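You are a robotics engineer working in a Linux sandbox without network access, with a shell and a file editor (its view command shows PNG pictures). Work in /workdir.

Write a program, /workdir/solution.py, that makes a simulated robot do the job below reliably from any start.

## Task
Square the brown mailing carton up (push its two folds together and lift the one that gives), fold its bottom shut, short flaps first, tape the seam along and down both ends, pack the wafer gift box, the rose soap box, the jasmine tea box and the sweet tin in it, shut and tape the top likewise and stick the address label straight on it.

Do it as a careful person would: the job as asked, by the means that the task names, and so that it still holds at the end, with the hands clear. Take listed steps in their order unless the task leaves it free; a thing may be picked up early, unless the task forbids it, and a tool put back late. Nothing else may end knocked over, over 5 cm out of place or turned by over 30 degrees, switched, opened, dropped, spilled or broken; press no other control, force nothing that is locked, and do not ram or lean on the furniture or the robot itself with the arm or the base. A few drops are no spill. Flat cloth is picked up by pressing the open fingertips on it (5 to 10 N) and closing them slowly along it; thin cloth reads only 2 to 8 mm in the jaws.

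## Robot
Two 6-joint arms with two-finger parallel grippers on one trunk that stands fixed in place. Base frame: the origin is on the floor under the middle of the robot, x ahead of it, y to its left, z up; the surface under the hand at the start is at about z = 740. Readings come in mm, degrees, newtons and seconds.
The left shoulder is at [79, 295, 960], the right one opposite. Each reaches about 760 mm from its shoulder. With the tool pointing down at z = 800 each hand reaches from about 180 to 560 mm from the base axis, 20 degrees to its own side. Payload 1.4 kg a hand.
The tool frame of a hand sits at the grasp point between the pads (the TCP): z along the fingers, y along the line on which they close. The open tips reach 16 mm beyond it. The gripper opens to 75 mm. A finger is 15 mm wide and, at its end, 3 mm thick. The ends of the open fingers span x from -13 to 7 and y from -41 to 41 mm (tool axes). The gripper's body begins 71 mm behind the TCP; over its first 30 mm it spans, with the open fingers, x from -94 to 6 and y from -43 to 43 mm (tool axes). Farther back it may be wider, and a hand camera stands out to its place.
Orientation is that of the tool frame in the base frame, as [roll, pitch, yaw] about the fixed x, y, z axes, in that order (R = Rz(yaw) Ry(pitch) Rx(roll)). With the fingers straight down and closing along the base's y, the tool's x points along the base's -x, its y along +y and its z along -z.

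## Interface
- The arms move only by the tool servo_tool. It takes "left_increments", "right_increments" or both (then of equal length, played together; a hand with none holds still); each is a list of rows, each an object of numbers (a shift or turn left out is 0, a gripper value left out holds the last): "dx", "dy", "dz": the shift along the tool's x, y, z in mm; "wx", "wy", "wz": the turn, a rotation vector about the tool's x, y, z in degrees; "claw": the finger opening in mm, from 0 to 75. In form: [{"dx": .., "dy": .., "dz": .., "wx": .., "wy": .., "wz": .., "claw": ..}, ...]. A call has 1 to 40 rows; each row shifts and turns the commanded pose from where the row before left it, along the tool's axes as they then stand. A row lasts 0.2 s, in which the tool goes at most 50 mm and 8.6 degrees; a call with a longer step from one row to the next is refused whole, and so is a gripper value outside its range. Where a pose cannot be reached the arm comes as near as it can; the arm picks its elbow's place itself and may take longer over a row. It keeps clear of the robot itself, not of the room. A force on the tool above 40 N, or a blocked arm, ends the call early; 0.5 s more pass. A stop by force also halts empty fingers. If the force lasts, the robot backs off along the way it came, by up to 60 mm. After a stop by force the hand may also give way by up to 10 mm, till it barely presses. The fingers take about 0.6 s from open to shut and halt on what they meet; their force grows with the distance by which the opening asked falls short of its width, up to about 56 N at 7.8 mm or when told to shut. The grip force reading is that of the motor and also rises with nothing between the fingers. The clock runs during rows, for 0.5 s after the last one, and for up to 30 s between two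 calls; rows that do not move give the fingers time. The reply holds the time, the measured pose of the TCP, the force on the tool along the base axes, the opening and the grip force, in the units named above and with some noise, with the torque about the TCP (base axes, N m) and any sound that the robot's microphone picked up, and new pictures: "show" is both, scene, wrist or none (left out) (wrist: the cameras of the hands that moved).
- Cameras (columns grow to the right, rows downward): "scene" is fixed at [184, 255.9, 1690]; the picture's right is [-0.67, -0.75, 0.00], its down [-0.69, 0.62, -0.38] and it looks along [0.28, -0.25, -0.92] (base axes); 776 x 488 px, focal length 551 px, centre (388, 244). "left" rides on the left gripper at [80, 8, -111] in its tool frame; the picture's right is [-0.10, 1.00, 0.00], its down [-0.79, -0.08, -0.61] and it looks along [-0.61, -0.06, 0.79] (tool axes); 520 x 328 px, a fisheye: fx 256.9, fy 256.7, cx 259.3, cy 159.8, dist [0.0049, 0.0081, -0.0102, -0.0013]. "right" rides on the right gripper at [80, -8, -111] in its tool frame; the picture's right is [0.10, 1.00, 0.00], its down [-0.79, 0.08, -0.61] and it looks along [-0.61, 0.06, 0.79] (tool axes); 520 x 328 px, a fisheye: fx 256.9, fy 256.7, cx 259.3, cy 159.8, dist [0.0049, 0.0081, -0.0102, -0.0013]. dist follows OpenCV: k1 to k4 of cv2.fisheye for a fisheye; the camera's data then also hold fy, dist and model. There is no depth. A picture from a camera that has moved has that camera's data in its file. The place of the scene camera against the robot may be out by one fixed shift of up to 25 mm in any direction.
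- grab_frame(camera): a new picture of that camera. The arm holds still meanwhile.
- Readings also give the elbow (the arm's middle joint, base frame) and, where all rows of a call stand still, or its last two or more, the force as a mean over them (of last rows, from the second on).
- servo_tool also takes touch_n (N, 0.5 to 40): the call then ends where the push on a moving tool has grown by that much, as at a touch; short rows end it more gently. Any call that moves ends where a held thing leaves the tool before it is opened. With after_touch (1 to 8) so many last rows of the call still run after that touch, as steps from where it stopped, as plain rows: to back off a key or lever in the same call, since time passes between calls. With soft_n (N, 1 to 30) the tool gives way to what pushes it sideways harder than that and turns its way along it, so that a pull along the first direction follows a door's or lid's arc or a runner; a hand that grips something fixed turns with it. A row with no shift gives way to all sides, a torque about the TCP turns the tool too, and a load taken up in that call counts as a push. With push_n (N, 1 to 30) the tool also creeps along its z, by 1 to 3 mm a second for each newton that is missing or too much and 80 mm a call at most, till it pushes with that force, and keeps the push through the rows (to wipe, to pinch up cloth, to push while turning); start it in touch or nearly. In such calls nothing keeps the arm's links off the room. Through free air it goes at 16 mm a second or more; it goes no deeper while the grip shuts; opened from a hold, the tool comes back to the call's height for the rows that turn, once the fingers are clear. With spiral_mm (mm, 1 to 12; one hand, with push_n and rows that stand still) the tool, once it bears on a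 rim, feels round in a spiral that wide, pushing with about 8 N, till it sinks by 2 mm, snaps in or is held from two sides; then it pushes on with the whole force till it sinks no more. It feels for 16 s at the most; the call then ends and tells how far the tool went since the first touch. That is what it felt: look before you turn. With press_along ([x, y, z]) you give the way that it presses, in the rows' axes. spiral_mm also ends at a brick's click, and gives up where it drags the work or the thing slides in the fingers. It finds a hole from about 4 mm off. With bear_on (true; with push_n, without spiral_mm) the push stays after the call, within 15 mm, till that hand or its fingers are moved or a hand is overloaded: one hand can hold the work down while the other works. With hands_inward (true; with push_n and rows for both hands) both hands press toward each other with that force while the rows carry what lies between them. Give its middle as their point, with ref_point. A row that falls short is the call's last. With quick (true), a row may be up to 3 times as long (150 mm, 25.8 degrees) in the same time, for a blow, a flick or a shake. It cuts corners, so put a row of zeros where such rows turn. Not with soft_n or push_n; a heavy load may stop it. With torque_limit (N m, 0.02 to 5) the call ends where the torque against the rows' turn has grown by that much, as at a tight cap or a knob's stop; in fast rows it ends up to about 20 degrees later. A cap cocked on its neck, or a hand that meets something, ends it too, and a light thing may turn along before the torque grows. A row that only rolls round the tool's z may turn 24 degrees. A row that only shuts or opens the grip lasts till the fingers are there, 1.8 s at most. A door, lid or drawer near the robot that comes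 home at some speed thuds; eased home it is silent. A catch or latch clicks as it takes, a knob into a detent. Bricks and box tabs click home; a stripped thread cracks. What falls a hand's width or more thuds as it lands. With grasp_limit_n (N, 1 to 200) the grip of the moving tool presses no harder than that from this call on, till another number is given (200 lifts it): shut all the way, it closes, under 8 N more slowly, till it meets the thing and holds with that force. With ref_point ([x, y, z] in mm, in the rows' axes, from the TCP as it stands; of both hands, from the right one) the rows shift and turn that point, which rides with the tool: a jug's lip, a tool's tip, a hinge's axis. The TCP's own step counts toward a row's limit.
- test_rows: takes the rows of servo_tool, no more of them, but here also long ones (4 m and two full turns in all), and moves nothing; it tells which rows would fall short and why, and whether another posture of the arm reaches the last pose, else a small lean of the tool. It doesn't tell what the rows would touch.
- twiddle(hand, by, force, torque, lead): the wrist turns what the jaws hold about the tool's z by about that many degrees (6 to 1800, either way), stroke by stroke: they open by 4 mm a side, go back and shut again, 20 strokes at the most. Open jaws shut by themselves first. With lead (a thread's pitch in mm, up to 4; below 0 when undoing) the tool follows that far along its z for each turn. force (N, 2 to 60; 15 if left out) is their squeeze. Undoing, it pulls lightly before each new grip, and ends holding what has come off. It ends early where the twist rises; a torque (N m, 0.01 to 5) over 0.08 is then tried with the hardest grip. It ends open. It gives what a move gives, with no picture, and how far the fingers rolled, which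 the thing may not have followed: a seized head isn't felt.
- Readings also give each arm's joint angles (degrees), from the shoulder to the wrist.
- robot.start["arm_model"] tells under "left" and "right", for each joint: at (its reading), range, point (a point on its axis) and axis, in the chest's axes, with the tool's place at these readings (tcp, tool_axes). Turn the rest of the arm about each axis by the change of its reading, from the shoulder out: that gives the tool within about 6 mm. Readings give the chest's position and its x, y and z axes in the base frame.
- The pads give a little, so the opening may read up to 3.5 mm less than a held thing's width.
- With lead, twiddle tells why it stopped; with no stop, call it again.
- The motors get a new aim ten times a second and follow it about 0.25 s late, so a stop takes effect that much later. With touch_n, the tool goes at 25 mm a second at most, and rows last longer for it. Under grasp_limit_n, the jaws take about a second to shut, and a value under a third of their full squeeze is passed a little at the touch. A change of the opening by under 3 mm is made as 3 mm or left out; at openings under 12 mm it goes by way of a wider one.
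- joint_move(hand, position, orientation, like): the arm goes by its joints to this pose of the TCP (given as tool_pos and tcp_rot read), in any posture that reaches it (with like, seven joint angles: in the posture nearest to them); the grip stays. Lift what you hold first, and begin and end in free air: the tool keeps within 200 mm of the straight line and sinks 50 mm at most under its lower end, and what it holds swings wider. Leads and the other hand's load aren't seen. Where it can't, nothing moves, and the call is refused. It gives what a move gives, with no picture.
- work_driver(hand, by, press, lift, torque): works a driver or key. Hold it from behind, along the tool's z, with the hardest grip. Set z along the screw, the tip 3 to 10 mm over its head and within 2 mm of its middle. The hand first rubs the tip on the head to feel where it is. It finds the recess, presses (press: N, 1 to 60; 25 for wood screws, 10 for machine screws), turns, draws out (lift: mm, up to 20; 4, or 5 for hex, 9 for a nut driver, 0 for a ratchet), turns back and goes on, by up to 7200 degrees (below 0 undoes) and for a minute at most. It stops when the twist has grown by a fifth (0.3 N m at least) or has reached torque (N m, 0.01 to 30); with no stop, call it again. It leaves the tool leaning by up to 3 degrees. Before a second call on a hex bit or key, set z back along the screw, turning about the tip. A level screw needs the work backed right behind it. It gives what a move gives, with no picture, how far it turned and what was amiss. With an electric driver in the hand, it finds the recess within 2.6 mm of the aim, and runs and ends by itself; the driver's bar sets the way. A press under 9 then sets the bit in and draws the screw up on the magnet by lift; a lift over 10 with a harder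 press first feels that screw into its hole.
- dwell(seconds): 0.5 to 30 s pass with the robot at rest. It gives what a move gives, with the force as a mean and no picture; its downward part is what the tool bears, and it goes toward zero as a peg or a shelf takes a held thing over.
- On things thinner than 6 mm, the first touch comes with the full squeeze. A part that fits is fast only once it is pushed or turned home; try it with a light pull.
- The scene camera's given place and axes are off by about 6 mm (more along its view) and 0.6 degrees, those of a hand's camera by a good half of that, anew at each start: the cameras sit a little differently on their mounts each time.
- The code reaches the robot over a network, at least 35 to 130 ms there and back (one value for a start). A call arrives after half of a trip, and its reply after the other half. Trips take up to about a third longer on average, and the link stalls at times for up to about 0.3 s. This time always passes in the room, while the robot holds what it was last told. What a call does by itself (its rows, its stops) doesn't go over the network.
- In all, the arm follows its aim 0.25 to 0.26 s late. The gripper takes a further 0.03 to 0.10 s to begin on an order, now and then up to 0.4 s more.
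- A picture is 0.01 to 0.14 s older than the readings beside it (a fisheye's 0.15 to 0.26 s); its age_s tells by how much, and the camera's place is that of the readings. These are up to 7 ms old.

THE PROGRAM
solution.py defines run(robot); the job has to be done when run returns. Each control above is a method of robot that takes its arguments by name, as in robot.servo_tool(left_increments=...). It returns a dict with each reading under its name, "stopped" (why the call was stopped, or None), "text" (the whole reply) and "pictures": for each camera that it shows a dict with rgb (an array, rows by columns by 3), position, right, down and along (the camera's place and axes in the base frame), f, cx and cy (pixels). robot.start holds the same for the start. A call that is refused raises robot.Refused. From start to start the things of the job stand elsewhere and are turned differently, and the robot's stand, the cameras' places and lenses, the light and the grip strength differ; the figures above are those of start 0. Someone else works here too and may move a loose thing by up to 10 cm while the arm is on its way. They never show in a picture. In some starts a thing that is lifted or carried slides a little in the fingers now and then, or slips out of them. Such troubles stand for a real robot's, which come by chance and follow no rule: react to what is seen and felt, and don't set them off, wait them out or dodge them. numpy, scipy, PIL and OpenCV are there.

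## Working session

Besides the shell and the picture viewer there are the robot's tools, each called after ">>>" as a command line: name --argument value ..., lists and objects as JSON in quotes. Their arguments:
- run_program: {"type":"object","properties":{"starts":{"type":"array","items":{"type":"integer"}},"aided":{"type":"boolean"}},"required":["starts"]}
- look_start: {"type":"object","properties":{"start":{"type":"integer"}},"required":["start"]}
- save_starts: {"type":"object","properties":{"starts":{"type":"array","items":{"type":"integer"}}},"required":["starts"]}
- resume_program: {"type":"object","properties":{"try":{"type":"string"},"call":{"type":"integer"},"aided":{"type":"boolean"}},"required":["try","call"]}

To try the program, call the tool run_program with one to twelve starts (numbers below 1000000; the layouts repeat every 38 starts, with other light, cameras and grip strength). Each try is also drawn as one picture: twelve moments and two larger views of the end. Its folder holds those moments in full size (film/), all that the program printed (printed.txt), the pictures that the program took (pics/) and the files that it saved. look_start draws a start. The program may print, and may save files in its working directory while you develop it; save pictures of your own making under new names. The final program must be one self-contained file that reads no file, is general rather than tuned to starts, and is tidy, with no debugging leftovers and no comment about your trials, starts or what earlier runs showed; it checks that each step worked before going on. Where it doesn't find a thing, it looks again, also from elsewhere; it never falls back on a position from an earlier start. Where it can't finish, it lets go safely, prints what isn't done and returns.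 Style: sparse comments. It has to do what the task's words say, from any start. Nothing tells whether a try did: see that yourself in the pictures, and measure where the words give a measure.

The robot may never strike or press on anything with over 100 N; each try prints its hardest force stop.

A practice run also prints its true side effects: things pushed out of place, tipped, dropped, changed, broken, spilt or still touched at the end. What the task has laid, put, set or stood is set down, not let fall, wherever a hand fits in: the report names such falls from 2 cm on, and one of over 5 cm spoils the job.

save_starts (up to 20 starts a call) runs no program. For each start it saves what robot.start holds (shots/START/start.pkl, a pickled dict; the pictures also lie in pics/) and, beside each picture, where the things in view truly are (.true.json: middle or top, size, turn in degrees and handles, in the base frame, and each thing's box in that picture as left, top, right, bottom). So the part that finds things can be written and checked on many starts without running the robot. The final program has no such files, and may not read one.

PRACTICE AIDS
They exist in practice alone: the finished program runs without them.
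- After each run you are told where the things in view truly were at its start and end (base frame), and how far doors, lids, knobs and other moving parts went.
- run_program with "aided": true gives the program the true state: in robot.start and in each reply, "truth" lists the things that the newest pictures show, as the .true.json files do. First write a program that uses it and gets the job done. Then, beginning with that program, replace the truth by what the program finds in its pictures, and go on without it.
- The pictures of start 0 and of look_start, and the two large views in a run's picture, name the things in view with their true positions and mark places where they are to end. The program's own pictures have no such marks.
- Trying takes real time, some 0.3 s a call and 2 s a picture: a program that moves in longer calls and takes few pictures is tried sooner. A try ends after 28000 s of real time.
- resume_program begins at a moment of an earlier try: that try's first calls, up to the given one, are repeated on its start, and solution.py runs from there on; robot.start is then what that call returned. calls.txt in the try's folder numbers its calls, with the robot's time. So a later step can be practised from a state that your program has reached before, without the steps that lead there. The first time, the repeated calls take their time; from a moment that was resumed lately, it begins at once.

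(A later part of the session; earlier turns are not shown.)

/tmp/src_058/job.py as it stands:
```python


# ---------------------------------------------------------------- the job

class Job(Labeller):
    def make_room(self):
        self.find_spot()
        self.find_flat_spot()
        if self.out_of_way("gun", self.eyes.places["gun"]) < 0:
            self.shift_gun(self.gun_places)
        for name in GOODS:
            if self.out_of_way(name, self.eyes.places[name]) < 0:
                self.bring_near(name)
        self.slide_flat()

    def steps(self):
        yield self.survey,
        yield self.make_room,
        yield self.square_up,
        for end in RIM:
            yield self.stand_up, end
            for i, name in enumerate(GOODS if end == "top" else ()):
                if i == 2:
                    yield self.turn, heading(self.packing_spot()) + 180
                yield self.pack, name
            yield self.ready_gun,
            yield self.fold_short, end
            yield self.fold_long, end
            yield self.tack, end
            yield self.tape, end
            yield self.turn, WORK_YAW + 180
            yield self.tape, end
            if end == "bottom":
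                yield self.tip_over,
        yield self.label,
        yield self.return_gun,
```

```bash
cd /workdir && cat src/shapes.py src/eyes.py
```

```text
# ---------------------------------------------------------------- the things
# A carton's frame lies on the table under its middle: x away from the robot, y to the left along the seam.

HALF_W, HALF_L, WALL, FLAP, BOARD = 75.0, 105.0, 101.0, 76.5, 3.8
OUT_W, OUT_L = HALF_W + BOARD, HALF_L + BOARD
HALF_TUBE = WALL / 2 + FLAP
RIM = {"bottom": FLAP + WALL, "top": BOARD / 2 + WALL}
ROLLER, ROLL, HANDLE = vec(141, -51, 30), vec(36.5, 7.3, 30), vec(-52, -21, 30)
GOODS = {"wafer gift box": (110, 50, 34, "yellow"), "rose soap box": (80, 52, 30, "pink"),
         "jasmine tea box": (75, 50, 38, "teal"), "sweet tin": (52, 52, 35, "shiny red")}
TOP_ONLY = dict(rings=(1,), uprights=False)
BEAM = slab((-70, -420, 810), (180, 400, 865), "grey")


class Shape:
    """A thing's parts, and how its angles arrange them in its frame."""

    def __init__(self, parts, arrange=None, angles=(), leeway=(), yaws=(-90, 90), doubt=400, probes=None):
        self.parts, self.angles, self.leeway, self.yaws, self.doubt = parts, vec(*angles), leeway, yaws, doubt
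        self.arrange = arrange or (lambda angles: pose(np.zeros((len(parts), 3))))
        corners = [apply(T, part.corners) for part, T in zip(parts, self.arrange(self.angles))]
        self.outline = cv2.convexHull(np.float32(np.vstack(corners)[:, :2]))[:, 0]
        rng = np.random.default_rng(0)
        count = 40 // len(parts) + 1
        inner = [(part.colour, 0.9 * rng.dirichlet(np.full(len(c), 1.5 / len(c)), count) @ c + 0.1 * c.mean(0))
                 for part, c in zip(parts, corners)]
        ways = rz(np.arange(0, 360, 22.5))[:, :, 0]
        reach = [next(r for r in range(0, 400, 4) if cv2.pointPolygonTest(
            self.outline, tuple(map(float, self.outline.mean(0) + r * way[:2])), True) < -12) for way in ways]
        self.probes = probes or inner + [("table", vec(*self.outline.mean(0), 0) + ways * np.c_[reach])]

    def blocks(self, T):
        return [block(T @ P, part.corners.min(0), part.corners.max(0))
                for part, P in zip(self.parts, self.arrange(self.angles))]


def carton_panels(shear, upper, lower):
    """Poses of the walls (far, left, near, right) and their flaps, about the middle of the upright tube."""
    poses = []
    for i in range(4):
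        middle = vec(0, HALF_L, 0) if i % 2 else HALF_W * vec(cos(shear), sin(shear), 0)
        wall = pose(middle * (1 if i < 2 else -1), rz(90 * i + shear * (i % 2))) @ pose((BOARD / 2, 0, 0))
        hinge = UP * (WALL / 2 - BOARD * (i % 2))
        poses += [wall, wall @ pose(hinge, ry(-upper[i])), wall @ pose(-hinge, rx(180) @ ry(-lower))]
    return np.array(poses)


def carton_shape(end, flaps=(0, 0, 0, 0), leeway=(0.01,) * 5, shear=0):
    """The carton with its bottom or its top end up, or lying with its open end toward the robot."""
    parts = []
    for half, short in [(HALF_L, 0), (HALF_W, BOARD)] * 2:
        parts += [slab((-BOARD / 2, -half, short - WALL / 2), (BOARD / 2, half, WALL / 2 - short), "card")]
        parts += [slab((-BOARD / 2, 2 - half, 0), (BOARD / 2, half - 2, FLAP - short / 3), "card")] * 2

    def arrange(a):
        if end in RIM:
            return raised(carton_panels(a[0], a[1:], 90 * (end == "top")), RIM[end] - WALL / 2)
        body = pose((0, HALF_W * sin(a[0]), BOARD + HALF_W * cos(a[0])), ry(-90))
        return body @ carton_panels(a[0], a[1:], 90 * (end == "tipped"))

    shape = Shape(parts, arrange, (shear, *flaps), leeway)
    shape.end = end
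    return shape


class Loose(Shape):
    """A thing that can be picked up, lying turned by R. Let go when turned by onward, it falls toward its proper face."""

    def __init__(self, parts, R, onward, balls, weight, squeeze, **search):
        def resting(R):
            return pose(-UP * min((part.corners @ R[2]).min() for part in parts), R)

        self.lie, self.weight, self.squeeze = resting(R), weight, squeeze
        super().__init__(parts, lambda angles: np.array([self.lie] * len(parts)), **search)
        self.tipped = None if onward is None else resting(onward) @ inv(self.lie)
        self.balls = np.c_[apply(self.lie, balls[:, :3]), balls[:, 3]]
        self.width, self.holds, self.turns = None, [], (0, 180)

    def load(self, grip):
        return dict(grip=grip, width=self.width, weight=self.weight, middle=apply(inv(grip), self.balls[:, :3].mean(0)),
                    balls=np.c_[apply(inv(grip), self.balls[:, :3]), self.balls[:, 3]])


def good_lies(x, y, z, colour):
    part = drum((0, 0), x / 2, -z / 2, z / 2, colour) if x == y else slab((-x / 2, -y / 2, -z / 2), (x / 2, y / 2, z / 2), colour)
    balls = vec(*product((17 - x / 2, 0, x / 2 - 17), (-10, 10), [0], [22]))
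    for R, onward in [(rx(0), None), (rx(90), rx(42)), (rx(90) @ rz(90), rx(52) @ rz(90))][:3 - (x == y)]:
        is_round = x == y and onward is None
        shape = Loose([part], R, onward, balls, 1, 11 if colour == "teal" else 22, yaws=(0, 1) if is_round else (-90, 90))
        length, shape.width, height = np.abs(R) @ (x, y, z)
        shape.holds = [(0, 0, height - 15), (22 - length / 2, 0, height - 15)][:1 + (length > 60)]
        shape.turns = range(0, 360, 30 if is_round else 180)
        yield shape


def gun_lies():
    parts = [drum(ROLL, 36, 56, 58, "red", **TOP_ONLY), drum(ROLL, 54, 6.5, 54.5, "tape"),
             slab((-152, -32, 16), (-23, -10, 44), "red"), drum(ROLLER, 11.5, 0, 57, "dark")]
    balls = vec((141, -51, 44, 14), (141, -51, 16, 14), (115, -35, 15, 16), (*ROLL, 30), (-138, -21, 30, 18),
                (-105, -21, 30, 18), (-70, -21, 30, 18), *[(*(ROLL + rz(a) @ (28, 0, 0)), 28) for a in range(0, 360, 60)])
    on_back, on_front = ry(-21.8) @ rx(-90), ry(-6) @ rx(90)
    for R, onward in ((rx(0), None), (on_back, rx(45) @ on_back), (on_front, rx(-45) @ on_front), (rx(180), rx(-14) @ on_back)):
        shape = Loose(parts[int(abs(R[2, 2]) < 0.5):], R, onward, balls, 4.5, 200, yaws=(-180, 180), doubt=900)
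        shape.width, shape.holds = np.abs(R[1]) @ (0, 22, 28), [apply(shape.lie, HANDLE) + (4, 0, -13)]
        yield shape


def leaflet_shape():
    sheet, across = pose((-96, 0, 2), ry(28)), range(-200, 201, 25)
    margin = [(0, y, 14) for y in across] + list(product([0], (-203, 203), range(40, 290, 40)))
    table = [(-110, y, 0) for y in across] + list(product((-90, -70, -50), (-228, 228), [0]))
    drawings = list(product([0], (-148, -135, -122, -13, 0, 13, 122, 135, 148), (45, 130, 215)))
    return Shape([slab((0, -210, 0), (1, 210, 297), "paper")], lambda a: sheet[None], doubt=20000,
                 probes=[("paper", apply(sheet, margin)), ("table", vec(*table)), ("card", apply(sheet, drawings))])


LIES = {"gun": list(gun_lies()), **{name: list(good_lies(*size)) for name, size in GOODS.items()}}
SHAPES = {
    "flat carton": Shape([slab((-127, -255, 9), (127, -45, 12.9), "card", **TOP_ONLY),
                          slab((-122, -150, 0), (122, 0, BOARD), "card", **TOP_ONLY),
                          slab((-127, -105, 0), (127, 105, 4.5), "card", **TOP_ONLY)],
                         lambda a: np.array([pose(), pose((0, 105, 3.5), rx(-2)), pose()]), yaws=(-75, 75)),
    "feeder": Shape([slab((-83.5, -38.5, 75), (31.5, 38.5, 76), "white", **TOP_ONLY),
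                     slab((-51, -59, 0), (58, 59, 74.3), "grey")], doubt=3000),
    "leaflet": leaflet_shape(),
    **{name: lies[0] for name, lies in LIES.items()}}


def finger_shape():
    """Straight stretches of the open fingers' outline as the hand's own camera sees it."""
    plates = [Prism(outline, -0.1, 0, "black", uprights=False, only=(0,)) for outline in (
        [(-35.5, 0), (-54.6, -30), (0, -30)], [(64.9, -42), (52.3, -12), (38, -42)], [(48.6, -2), (45.8, 14), (38, -2)])]
    poses = np.array([pose((0, 41.5, 0), rx(90))] + [pose((0, 0, 0), rz(90) @ rx(90))] * 2)
    return plates * 2, np.vstack([poses, np.diag([1, -1, 1, 1]) @ poses])


# ---------------------------------------------------------------- seeing

class Eyes:
    """Finds the things in the pictures, and learns from them how the cameras and the arms are truly set."""

    def __init__(self, robot, arms):
        self.robot, self.arms = robot, arms
        self.gain = dict.fromkeys(("scene", *HANDS), np.ones(3))
        self.askew = dict.fromkeys(("scene", *HANDS), pose())
        self.places, self.shapes, self.doubts = {}, dict(SHAPES), {}

    def view(self, camera, reading=None):
        reading = reading or self.arms.reading
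        if camera not in reading["pictures"]:
            reading["pictures"][camera] = self.robot.grab_frame(camera=camera)["pictures"][camera]
        view = View(reading["pictures"][camera], self.gain[camera])
        view.camera = camera
        if camera in HANDS:
            view.motors = solve(camera, read_pose(reading, camera))[0]
            view.given = inv(read_pose(reading, camera)) @ view.given
        view.T = self.camera_pose(view)
        view.hide_part(BEAM)
        for hand in HANDS:
            T, half = self.arms.at(hand, reading), reading[hand + "_opening"] / 2
            if hand != camera:
                view.hide_balls(*self.arms.balls(hand, solve(hand, T)[0], 2 * half))
                continue
            finger = [*product((-16, 5), (half, half + 8), (17,)), *product((-90, 0), (half, half + 30), (-45, -72))]
            for corners in (finger, finger * vec(1, -1, 1), list(product((-94, 0), (-47, 0, 47), (-63, -150)))):
                view.hide(apply(T, corners))
            if self.arms.load[hand]:
                balls = self.arms.load[hand]["balls"]
                view.hide_balls(apply(T, balls[:, :3]), balls[:, 3])
        return view

    def camera_pose(self, view):
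        holder = self.arms.truly(view.camera, view.motors) if view.camera in HANDS else pose()
        return holder @ view.given @ self.askew[view.camera]

    def others(self, name):
        return [(part, T @ P) for other, T in self.places.items() if other != name for shape in [self.shapes[other]]
                for part, P in zip(shape.parts, shape.arrange(shape.angles))]

    def refine(self, name, shape, views, guess):
        def frame(x):
            return guess @ pose((x[0], x[1], 0), rz(x[2]))

        x, count, share = fit(views, shape.parts, lambda x: frame(x) @ shape.arrange(x[3:]), (0, 0, 0, *shape.angles),
                              (30, 30, np.ptp(shape.yaws) / 8, *shape.leeway), others=self.others(name))
        colour = self.colour_score(shape, views, frame(x)[None])[0]
        return dict(T=frame(x), shape=shape, angles=x[3:], count=count, colour=colour, share=share * np.clip(min(count / 24, colour / 15), 0, 1))

    def colour_score(self, shape, views, poses, thinning=1):
        return sum(view.evidence(colour, apply(poses, points[::thinning])).sum(1) for view in views for colour, points in shape.probes)

    def candidates(self, name, shape, views, near, spread):
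        """The poses at which the thing's colours fit the pictures best."""
        step = max(7, np.ptp(shape.outline, axis=0).min() / 12)
        colour, points = shape.probes[0]
        middle = points.mean(0) * (1, 1, 0)
        grid = np.mgrid[-spread:spread:step, -spread:spread:step, 0:1].reshape(3, -1).T + apply(near, middle)
        grid = grid[(grid[:, 0] > 0) & (grid[:, 0] < 1100)]
        ring = rz(vec(0, 90, 180, 270)) @ vec(1.6 * step, 0, points[:, 2].mean())
        score = sum(view.evidence(colour, grid[:, None] + ring).sum(1) for view in views)
        yaws = np.arange(*shape.yaws, min(12, 3000 / np.ptp(shape.outline, axis=0).max())) + heading(near) * (name == "carton")
        poses = (pose(grid[np.argsort(-score)[:shape.doubt], None], rz(yaws)) @ pose(-middle)).reshape(-1, 4, 4)
        for thinning, keep in ((5, 1500), (1, 400)):
            poses = poses[np.argsort(-self.colour_score(shape, views, poses, thinning))[:keep]]
        picked = []
        for T in poses:
            if len(picked) < 6 and all(np.any(np.greater(apart(T, P), (3 * step, 30))) for P in picked):
                picked.append(T)
        return picked

    def locate(self, name, views, guess=None):
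        """Tries the guess first, then its surroundings; with no guess, the whole table. Of shapes in doubt, the best wins."""
        shapes = self.doubts.get(name) or [self.shapes[name]]
        tries = [] if guess is None else [self.refine(name, shape, views, guess) for shape in shapes]
        if not any(t["share"] > 0.7 for t in tries):
            for shape in shapes:
                for T in self.candidates(name, shape, views, *((placed(550, 0, 0), 720) if guess is None else (guess, 140))):
                    tries.append(self.refine(name, shape, views, T))
                    if tries[-1]["share"] > 0.7:
                        break
        found = max(tries, key=lambda t: t["share"] ** 2 * t["count"])
        print('  ',name,[(t['count'],round(float(t['share']),2),int(t['colour']),shapes.index(t['shape'])) for t in sorted(tries,key=lambda t:-t["share"]**2*t["count"])[:3]],np.int_(found['T'][:2,3]),int(heading(found['T'])),np.int_(found['angles']))
        if found["share"] < 0.42:
            return None
        self.places[name], self.shapes[name], self.doubts[name] = found["T"], found["shape"], None
        self.shapes[name].angles = found["angles"]
        return found

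    def learn_mounts(self, readings):
        parts, poses = finger_shape()
        for hand in HANDS:
            views = [View(r["pictures"][hand]) for r in readings]
            given = inv(read_pose(readings[0], hand)) @ views[0].T
            for view in views:
                view.T = given
            x = fit(views, parts, lambda x: poses, (0, 0, 0), (4, 4, 4), cameras=lambda x: [given @ pose(x)] * len(views))[0]
            self.askew[hand] = pose(x)

    def learn_colours(self, views):
        """Balances each camera so that the flat carton has the same brown in all of them."""
        points = apply(self.places["flat carton"], list(product(range(-100, 101, 20), range(-230, 81, 20), [10])))
        for camera in self.gain:
            seen = np.vstack([sample(v.rgb, v.project(points))[v.evidence("card", points) > 0.3]
                              for v in views if v.camera == camera])
            if len(seen) > 10:
                gain = self.gain[camera] * vec(0.72, 0.564, 0.396) / np.median(seen, 0)
                self.gain[camera] = np.clip(gain / gain.mean(), 0.85, 1.15) * np.clip(gain.mean(), 0.8, 1.8)

    def learn_flaws(self, views, reaches):
        """Fits the joints' zero errors, the cameras' errors and the things' places to all the views at once.
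        The tool is known to be read well where it stood at the start."""
        names, askew, places = list(self.places), dict(self.askew), dict(self.places)
        flaws = self.arms.flaws
        home = {h: solve(h, read_pose(self.robot.start, h))[0] for h in HANDS}

        def cameras(x):
            self.askew["scene"] = pose(x[:3], turned(x[3:6]))
            for hand, v in zip(HANDS, x[6:36].reshape(2, 15)):
                self.askew[hand] = pose(askew[hand][:3, 3], turned(v[:3]))
                flaws[hand] = pose((0, 0, 0), turned(v[3:6])), v[9:]
                miss = (self.arms.truly(hand, home[hand]) - chain(hand, home[hand])[0])[:3, 3]
                flaws[hand] = shifted(flaws[hand][0], v[6:9] - miss), v[9:]
            return [self.camera_pose(view) for view in views]

        def place(x):
            for name, v in zip(names, x[36:].reshape(-1, 3)):
                self.places[name] = places[name] @ pose((v[0], v[1], 0), rz(v[2]))
            return np.vstack([self.places[n] @ self.shapes[n].arrange(self.shapes[n].angles) for n in names])

        usual = [0, 0, 0, 0, -0.7, 0, 2, 0, 1, 0, 0.5, 0, 0, 0, 0]
        leeway = [0.5, 0.5, 0.5, 0.5, 1, 0.1, 5, 5, 5, 0.5, 1.3, 1.3, 6, 1.3, 7]
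        x, _, share = fit(views, [p for n in names for p in self.shapes[n].parts], place,
                          [0] * 6 + usual * 2 + [0, 0, 0] * len(names),
                          [20] * 3 + [1] * 3 + leeway * 2 + [60, 60, 10] * len(names), reaches, cameras)
        cameras(x)
        place(x)
        return share

    def table_outline(self, views):
        grid = np.moveaxis(np.mgrid[0:1100:5, -800:800:5, TABLE:TABLE + 1][..., 0], 0, -1)
        votes = sum(view.evidence("table", grid) for view in views)
        patches, _ = ndimage.label(ndimage.binary_opening(votes > 0.5, iterations=3))
        sizes = np.bincount(patches.ravel())
        green = grid[(patches > 0) & (sizes[patches] > 0.1 * sizes[1:].max())]
        covered = apply(self.places["flat carton"], list(product((-110, 110), (-240, 90), [0])))
        return cv2.convexHull(np.float32(np.vstack([green, covered])[:, :2]))[:, 0]
```

```bash
cd /workdir && cat src/bench.py src/job.py src/dbg.py
```

```text
# ---------------------------------------------------------------- finding, picking and placing

def stance(hand, x, y, z, yaw, lean, roll):
    return pose((x, y * SIDE[hand], z), down(yaw * SIDE[hand], lean, roll * SIDE[hand]))


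AHEAD, INWARD, OUTWARD = (270, 150, 950, -10, 0, 0), (400, 310, 985, -75, 12, 15), (350, 130, 965, 35, 0, -25)
PARKED = (290, 420, 985, 0, 0, -20)
ELSEWHERE = (PARKED, (330, 250, 1040, -25, 0, -15), (240, 560, 960, 20, -25, 0), (480, 330, 1020, 0, 10, -15))


def near(A, B, distance, angle):
    return np.all(np.less(apart(A, B), (distance, angle)))


class Bench:
    """Knows where the things on the table are, and moves them about."""

    def __init__(self, robot):
        self.robot, self.room = robot, Room()
        self.arms = Arms(robot, self.room)
        self.eyes = Eyes(robot, self.arms)
        self.table = self.spot = None
        self.reserved, self.homes = [], {}

    def note(self, name, T, *shapes):
        """Remembers a thing's place, with its likeliest shape first."""
        if shapes:
            self.eyes.shapes[name], self.eyes.doubts[name] = shapes[0], shapes
        self.eyes.places[name], self.room.solids[name] = T, self.eyes.shapes[name].blocks(T)

    def forget(self, name):
        del self.eyes.places[name], self.room.solids[name]
        self.eyes.doubts[name] = LIES.get(name)

    def park(self, *hands):
        for h in hands:
            if not near(self.arms.aim[h], stance(h, *PARKED), 5, 5):
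                self.arms.travel(h, stance(h, *PARKED), claw=None if self.arms.load[h] else 75, rest=1)

    def survey(self):
        """Looks over the table from several postures, and learns from that where everything is."""
        readings = []
        for left, right in ((AHEAD, AHEAD), (INWARD, OUTWARD), (OUTWARD, INWARD), (PARKED, PARKED)):
            self.arms.move({LEFT: stance(LEFT, *left), RIGHT: stance(RIGHT, *right)}, claw=75, rest=2, show="wrist")
            readings.append(self.arms.reading)
        self.take_stock(readings)
        for name, T in list(self.eyes.places.items()):
            self.note(name, T)
        for name in SHAPES.keys() - self.eyes.places.keys() - {"leaflet"}:
            self.look(name)
        return True

    def take_stock(self, readings):
        arms, eyes = self.arms, self.eyes
        eyes.learn_mounts(readings)

        def views():
            return [eyes.view("scene", readings[-1])] + [eyes.view(h, r) for r in readings for h in HANDS]

        if not any(eyes.locate("flat carton", [view]) for view in views()):
            raise Trouble("the carton is not to be seen")
        eyes.learn_colours(views())
        eyes.learn_flaws(views(), (32, 24, 16, 10, 6))
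        for name in SHAPES:
            eyes.locate(name, views(), eyes.places.get(name))
        eyes.learn_flaws(views(), (8, 5, 3, 2, 2))
        arms.aim = {h: arms.at(h) for h in HANDS}
        self.table = eyes.table_outline(views())

    def glance(self, name, cameras=("scene", *HANDS), guess=None):
        views = [self.eyes.view(camera) for camera in cameras]
        found = self.eyes.locate(name, views, self.eyes.places.get(name) if guess is None else guess)
        if found:
            self.note(name, found["T"])
        return found

    def look(self, name, cameras=("scene", *HANDS), guess=None):
        """Where a thing is now. If it does not show from here, the free hands look from elsewhere."""
        found = self.glance(name, cameras, guess)
        for place in ELSEWHERE:
            if found:
                break
            for h in HANDS:
                if not self.arms.load[h]:
                    self.arms.travel(h, stance(h, *place), claw=75, rest=1)
            found = self.glance(name, guess=guess) or self.eyes.locate(name, [self.eyes.view(c) for c in ("scene", *HANDS)])
        if not found:
            raise Trouble("the %s is not to be seen" % name)
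        self.note(name, found["T"])
        return found["T"]

    def look_round(self):
        self.park(*HANDS)
        for name in (*LIES, "feeder"):
            if name in self.eyes.places or name == "gun":
                self.glance(name)

    def on_table(self, points):
        inward = unit(np.roll(self.table, -1, 0) - self.table)[:, ::-1] * (-1, 1)
        return (points[..., :2] @ inward.T - (self.table * inward).sum(1)).min((-1, -2))

    def elbow_room(self, points, *skip):
        return self.room.gap(points + 30 * UP, 0, ("table", "robot", *skip))

    def footprint(self, name, T):
        corners = self.eyes.shapes[name].outline
        outline = np.vstack([np.linspace(a, b, int(norm(b - a) / 30) + 1, endpoint=False)
                             for a, b in zip(corners, np.roll(corners, 1, 0))] + [corners.mean(0)])
        return apply(T, np.c_[outline, np.zeros(len(outline))])

    def out_of_way(self, name, T):
        """How far a thing here is from the space that the carton needs."""
        points = self.footprint(name, T)
        return np.min([norm(points - self.spot[:3, 3]) - 135] + [block_gap(b, points) for b in self.reserved], (0, -1))

    def room_for(self, name, T):
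        points = self.footprint(name, T)
        return np.min([self.on_table(points), self.elbow_room(points, name), self.out_of_way(name, T)], 0)

    def gape(self, name):
        return min(self.eyes.shapes[name].width + 34, 75)

    def grip_ease(self, name, hand, tools):
        return self.arms.ease(hand, np.stack([tools, raised(tools, 70)], -3), (name,), self.gape(name), other=False)

    def pick(self, name, plan, alone=True):
        """For the thing's place, plan gives the hand, its grip in the thing's frame, and how far to lift."""
        arms = self.arms
        for _ in range(5):
            planned, shape = self.eyes.places[name], self.eyes.shapes[name]
            hand, grip, lift = plan(planned)
            if alone:
                self.park(OTHER[hand])
            arms.travel(hand, raised(planned @ grip, 70), claw=75, rest=1)
            seen = self.look(name, ("scene", hand))
            if not near(seen, planned, 20, 10) or self.eyes.shapes[name] is not shape:
                continue
            if not near(arms.aim[hand], planned @ grip, 75, 5):
                arms.travel(hand, raised(seen @ grip, 70))
            arms.go(hand, raised(seen @ grip, 42), claw=self.gape(name), speed=100)
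            arms.settle(hand, seen @ grip, 2.5)
            if near(arms.at(hand), seen @ grip, 7, 6) and -5 < arms.grip(hand, 0, grasp_limit_n=shape.squeeze) - shape.width < 12:
                arms.load[hand] = dict(shape.load(grip), name=name, taken=seen)
                self.homes.setdefault(name, seen)
                self.forget(name)
                arms.go(hand, raised(seen @ grip, lift), speed=100)
                return hand
            arms.grip(hand, 75)
            arms.go(hand, raised(seen @ grip, 70), speed=100)
            self.look(name, ("scene", hand))
        raise Trouble("the %s cannot be gripped" % name)

    def put(self, hand, T, drag=False):
        arms, load = self.arms, self.arms.load[hand]
        name, goal = load["name"], T @ load["grip"]
        if drag:
            arms.go(hand, raised(goal, 6), speed=60, turn=25)
        else:
            arms.travel(hand, raised(goal, 60))
            arms.settle(hand, raised(goal, 14), 4)
        arms.load[hand] = None
        arms.go(hand, raised(arms.aim[hand], -7 if drag else -15), speed=50, rest=1)
        arms.grip(hand, self.gape(name))
        if T[2, 2] > 0.99:
            self.note(name, T, self.eyes.shapes[name])
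            return arms.go(hand, raised(goal, 70), speed=150)
        clear = goal @ pose(-45 * UP)
        arms.go(hand, [clear, raised(clear, 110)], speed=80)
        self.park(hand)

    def grips(self, name, askew=False):
        """Grips in the thing's frame that keep clear of it, with what speaks against each."""
        shape = self.eyes.shapes[name]
        slants = [(-30, -20, -10, 0, 10, 20, 30), (-24, -12, 0, 12, 24)] if askew else [[0], [0]]
        hold, turn, lean, roll, skew = np.array(list(product(range(len(shape.holds)), shape.turns, (-15, 0, 12, 25, 38, 50), *slants))).T
        grips = tips(np.array(shape.holds)[hold], down(skew + turn * (hold == 0), lean, roll))
        grips = pose(R=rz(turn * (hold > 0))) @ grips
        balls = hand_balls(RIGHT, self.gape(name))
        clear = np.min([block_gap(b, apply(grips, balls[:, :3])) - balls[:, 3] for b in shape.blocks(pose())], (0, -1)) > -3
        return grips[clear], (0.3 * hold + np.abs(lean - 12) / 200 + 1.5 * askew + (roll ** 2 + skew ** 2) / 900)[clear]

    def plan_shift(self, name, T, wanted):
        """The first of the cheapest series of regrips that ends at a wanted place, or that tips a fallen thing over."""
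        tipped = self.eyes.shapes[name].tipped
        places = placed(*np.mgrid[100:700:35, -700:560:35, 0:360:15].reshape(3, -1))
        crowded = worry(self.room_for(name, places) / 3 - (4 if tipped is None else 10), 5)
        places, crowded = places[crowded < np.inf], crowded[crowded < np.inf]
        if tipped is None:
            places, crowded = np.vstack([places, [self.homes.get(name, T)]]), np.r_[crowded, 3]
            to_go = crowded + wanted(places)
        else:
            places, crowded, to_go = np.vstack([places, places @ tipped]), np.r_[crowded, crowded], np.r_[crowded + np.inf, crowded]
        ways = [(h, grip, cost, worry(self.grip_ease(name, h, places @ grip))) for h in HANDS for grip, cost in zip(*self.grips(name))]
        for _, _, cost, strain in ways * 3:
            to_go = np.minimum(to_go, crowded + strain + 1 + cost + (strain + to_go).min())
        far = norm(places[:, :2, 3] - T[:2, 3]) + 1.5 * norm(rotvec(T[:3, :3].T @ places[:, :3, :3]))
        to_go += far / 1500
        moves = [(cost + worry(self.grip_ease(name, h, T @ grip)) + strain + to_go, places, h, grip, False) for h, grip, cost, strain in ways]
        close = (far < 130) & (places[:, 2, 2] > 0.99)
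        grips, costs = self.grips(name, askew=True)
        for h in HANDS if close.any() else ():
            first = costs + worry(self.grip_ease(name, h, T @ grips))
            moves += [(first[k] + worry(self.grip_ease(name, h, places[close] @ grips[k])) + to_go[close], places[close], h, grips[k], True)
                      for k in np.argsort(first)[:25]]
        totals, places, hand, grip, drag = min(moves, key=lambda move: move[0].min())
        print('   shift', name, hand, 'drag' * drag, 'cost %.1f' % totals.min(), np.int_(T[:2, 3]), int(heading(T)), '->', np.int_(places[totals.argmin()][:2, 3]), int(heading(places[totals.argmin()])), 'z', grip[:3, 2])
        if totals.min() == np.inf:
            raise Trouble("no room or reach to move the " + name)
        return hand, grip, places[totals.argmin()], drag

    def bring(self, name, wanted):
        """Moves a thing till it lies on its proper face at a place that costs little. Grips that are askew only drag it."""
        def plan(T):
            hand, grip, *move[:] = self.plan_shift(name, T, wanted)
            return hand, grip, 6 if move[1] else 60

        move = []
        for moves in range(7):
            T = self.look(name)
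            if self.eyes.shapes[name].tipped is None and wanted(T[None])[0] < 0.7 + 0.6 * moves:
                return moves
            self.put(self.pick(name, plan), *move)
        raise Trouble("the %s cannot be brought to its place" % name)

    def let_go(self):
        """Backs off, puts down what is held, and parks the hands."""
        arms = self.arms
        for h in (RIGHT, LEFT):
            with suppress(Trouble):
                opening = min(arms.opening(h) + 16, 75) if arms.shut[h] and not arms.load[h] else None
                arms.go(h, arms.at(h), claw=opening)
                if self.room.gap(*arms.balls(h), ("robot",)) < 60:
                    ways = [raised(arms.at(h) @ pose(-back * UP), up) for back, up in ((25, 40), (45, 10), (0, 45), (20, 0))]
                    arms.go(h, choose(ways, lambda T: arms.motors(h, T)[1], "back off", 1), speed=80)
        for h in (LEFT, RIGHT):
            with suppress(Trouble):
                if arms.load[h] and "taken" in arms.load[h]:
                    self.put(h, arms.load[h]["taken"])
                self.park(h)
        for h in HANDS:
            with suppress(Trouble):
                self.park(h)
            arms.jump(h, stance(h, *PARKED))


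# ---------------------------------------------------------------- the job

class Job(Labeller):
    """Each step looks first, and gives True once nothing is left for it to do."""

    def make_room(self):
        def cost(T):
            later = self.gun_cost(T) if name == "gun" else self.good_cost(name, T)
            return worry(self.out_of_way(name, T), 0) + np.minimum(later, 0.6)

        self.find_spot()
        self.find_flat_spot()
        for name in LIES:
            if name not in self.eyes.places or self.out_of_way(name, self.eyes.places[name]) < -2:
                self.bring(name, cost)
        self.slide_flat()
        return True

    def change_sides(self):
        return self.turn(heading(self.packing_spot()) + 180)

    def clear_off(self):
        self.park(*HANDS)
        return True

    def steps(self):
        packing = [("packing the " + name, self.pack, name) for name in GOODS]
        return [("finding the things", self.survey), ("making room", self.make_room),
                ("squaring the carton up", self.square_up), ("standing it on end", self.stand_up, "bottom"),
                ("shutting and taping its bottom", self.seal, "bottom"),
                ("turning it over", self.tip_over), ("standing it on its bottom", self.stand_up, "top"),
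                *packing[:2], ("turning it round", self.change_sides), *packing[2:],
                ("shutting and taping its top", self.seal, "top"), ("sticking the label on", self.label),
                ("putting the tape gun back", self.return_gun), ("taking the hands away", self.clear_off)]

    def finish(self, what, step, *args):
        for _ in range(10):
            try:
                if step(*args):
                    return True
            except (Trouble, self.robot.Refused) as trouble:
                print("While %s: %s." % (what, trouble))
                self.let_go()
        return False


def run(robot):
    job = Job(robot)
    steps = job.steps()
    while steps and job.finish(*steps[0]):
        del steps[0]
    if steps:
        job.let_go()
        print("Not done: %s." % ", ".join(step[0] for step in steps))

import pickle,builtins,base64,traceback,time,copy
_out=open('out.txt','w')
def print(*a): builtins.print(*a,file=_out,flush=True)
np.set_printoptions(precision=1,suppress=True,linewidth=170)
STATE=None
TRUTH={}
def short(n): return n.replace('brown mailing carton','c')
class Proxy:
    def __init__(s,r):
        s.r=r; s.start=r.start; s.Refused=r.Refused; s.log=[]; s.job=None; s.quiet=False
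    def snap(s):
        j=s.job
        if j is None: return None
        return copy.deepcopy({n:{k:v for k,v in o.__dict__.items() if k not in('robot','room','arms','eyes','reading','shapes','doubts','take_stock','glance','survey')} for n,o in parts(j).items()}|dict(lies={n:LIES[n].index(j.eyes.shapes[n]) for n in LIES},doubts=[n for n in LIES if len(j.eyes.doubts.get(n) or ())>1],shape=(j.eyes.shapes['carton'].made,j.eyes.shapes['carton'].angles) if 'carton' in j.eyes.shapes else None))
    def note(s,r):
        s.log.append(dict(r))
        if r.get('pictures') and r.get('truth'):
            f={short(t['name']):t for t in r['truth']}; TRUTH.update(f)
            for t in f.values(): t['call']=len(s.log)-1
            print('    T',' '.join('%s=%d'%(''.join(w[0] for w in n.split()[1:]),t['now']) for n,t in sorted(f.items()) if 'now' in t),*['%s %s %s %s;'%(n[:8],np.int_(t.get('centre',t.get('top'))),t.get('yaw'),t.get('tilt','')) for n,t in f.items() if n in WATCH])
    def __getattr__(s,name):
        def call(**k):
            if s.log and s.log[-1] is not None: s.log[-1].setdefault('state',s.snap())
            r=getattr(s.r,name)(**k)
            if name=='servo_tool':
                st=[f.name for f in traceback.extract_stack() if f.name not in('call','send','move','go','run','main','<lambda>','attempt')][-2:]
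                for h in HANDS:
                    if h+'_increments' in k:
                        print('#%d'%len(s.log),'/'.join(st),h[0],'t',r['t'],np.int_(np.round(r[h+'_tool_pos'])),'e',np.int_(np.round(vec(*r[h+'_tool_pos'])-s.job.arms.aim[h][:3,3])),'F',vec(*(r.get(h+'_mean force') or r[h+'_contact_force'])),'op',r[h+'_opening'])
            extra=[l[:220] for l in r['text'].split('\n') if l and not l.startswith(('left_','right_','chest','t:','left joints','right joints','stops so far')) and 'png' not in l]
            if extra: print('  TEXT',extra)
            s.note(r); gun_report(s.job,r)
            return r
        return call
WATCH=['c inside']
def parts(j): return dict(job=j,**{n:getattr(j,n) for n in('arms','room','eyes') if hasattr(j,n)})
def mark(name):
    P.log[-1]['state']=P.snap(); print('=== %s at call %d%s'%(name,len(P.log)-1,'' if 't' in P.log[-1] else ' (no readings)'))
def pic(*cams):
    for c in cams: P.grab_frame(camera=c)
def run(robot):
    global P
    P=Proxy(robot)
    st=pickle.loads(base64.b64decode(STATE)) if STATE else None
    if st: P.log=[None]*st['n']; P.start=dict(st['reading'],**robot.start); TRUTH.update(st['truth'])
    P.note(P.start)
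    j=P.job=Job(P)
    if st:
        for n,o in parts(j).items(): o.__dict__.update(st['state'].get(n,{}))
        j.eyes.shapes.update({n:LIES[n][i] for n,i in st['state'].get('lies',{}).items()}); j.eyes.doubts.update({n:LIES[n] for n in LIES if n in st['state'].get('doubts',()) or n not in j.eyes.places})
        if st['state'].get('shape'):
            (a,k),an=st['state']['shape']; j.eyes.shapes['carton']=carton_shape(*a,**k); j.eyes.shapes['carton'].angles=an
    try: main(j)
    except Exception: print(traceback.format_exc()[-1500:])
    finally:
        mark('end'); pickle.dump(P.log,open('log.pkl','wb'))
VERB=[False]; LOUD=[]
_ease=Arms.ease
def ease(s,hand,poses,skip=(),opening=None,other=True):
    v=_ease(s,hand,poses,skip,opening,other)
    if VERB[0] and np.ndim(v)==0:
        q,sp=solve(hand,np.reshape(poses,(-1,4,4))); k=int(np.argmin(sp)); b=s.balls(hand,q,opening)
        G={n:np.min([block_gap(x,b[0])-b[1] for x in S],0) for n,S in s.room.solids.items() if n not in skip and S}
        n=min(G,key=lambda n:G[n].min())
        print('      ease %s %.0f: spare %.0f at %d %s; %s %.0f at %s; other %.0f'%(hand,v,sp[k],k,np.int_(q[k]),n,G[n].min(),np.int_(np.unravel_index(G[n].argmin(),G[n].shape)),balls_gap(b,s.balls(OTHER[hand])).min() if other else 999))
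    return v
Arms.ease=ease
_choose=choose
def choose(options,rate,what,enough=6):
    t=time.time(); R=[]
    def r(o): R.append((rate(o),o)); return R[-1][0]
    VERB[0]=what in LOUD
    try: return _choose(options,r,what,enough)
    finally:
        sc,ch=max(R,key=lambda p:p[0],default=(-99,None))
        f=lambda c:'T(%d,%d,%d,%d)'%(*c[:3,3],heading(c)) if isinstance(c,np.ndarray) and c.shape==(4,4) else '('+' '.join(map(f,c))+')' if isinstance(c,(tuple,list)) else str(c)
        print('   chose',what,'%.1f'%sc,f(ch)[:100],'(%d, %.1fs)'%(len(R),time.time()-t))
        if sc<0 and R: VERB[0]=True; rate(ch)
        VERB[0]=False
CS=[None]; _cs=carton_shape
def carton_shape(*a,**k): s=_cs(*a,**k); s.made=(a,k); return s
def steps(j,upto=99,limit=4):
    n=0
    for i,(w,f,*a) in enumerate(j.steps()[:upto]):
        k=0
        while getattr(j,'done',0)<=i:
            try:
                if f(*a): j.done=i+1
            except (Trouble,P.Refused) as t:
                mark('TROUBLE in %s: %s [%s]'%(f.__name__,t,'/'.join(x.name for x in traceback.extract_tb(t.__traceback__)[2:] if x.name not in('go','move','send')))); n+=1
                if n>=limit: return
                j.let_go()
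            k+=1; mark('%d %s %s %s'%(i,f.__name__,a,'done' if getattr(j,'done',0)>i else 'round'))
            if k>8: return print('TROUBLE: too many rounds')
def gun_report(j,r):
    ld=j.arms.load[RIGHT]
    if not ld or ld['name']!='gun' or 'carton' not in j.eyes.places: return
    S=j.eyes.places['carton']; G=j.arms.at(RIGHT,r if 'left_tool_pos' in r else None)@inv(ld['grip'])
    def d(G):
        L=inv(S)@G; h=-L[:3,0]
        return '%s a %.0f side %.0f twist %.0f'%(apply(L,ROLLER),atan(h[2],h[1]),np.degrees(np.arcsin(h[0])),np.degrees(np.arcsin(L[0,1])))
    t=[t for t in r.get('truth') or [] if t['name']=='red tape gun' and r.get('pictures')]
    s=''
    if t:
        t=t[0]
        def res(w):
            R=turned(w)@G[:3,:3]
            return [*(R@vec(-93,-17.3,0)+t['centre']-t['handles'][0]),1.5*np.hypot(R[0,0],R[1,0])*wrap(heading(R)-t['yaw']),1.5*(np.degrees(np.arccos(np.clip(R[2,2],-1,1)))-t.get('tilt',0)),*(0.15*w)]
        s='| true '+d(pose(t['centre'],turned(least_squares(res,np.zeros(3)+.1).x)@G[:3,:3])@pose((0,0,-29)))
    if G[2,3]>TABLE+70 and (s or 'left_tool_pos' in r): print('      gun',d(G),s)
```

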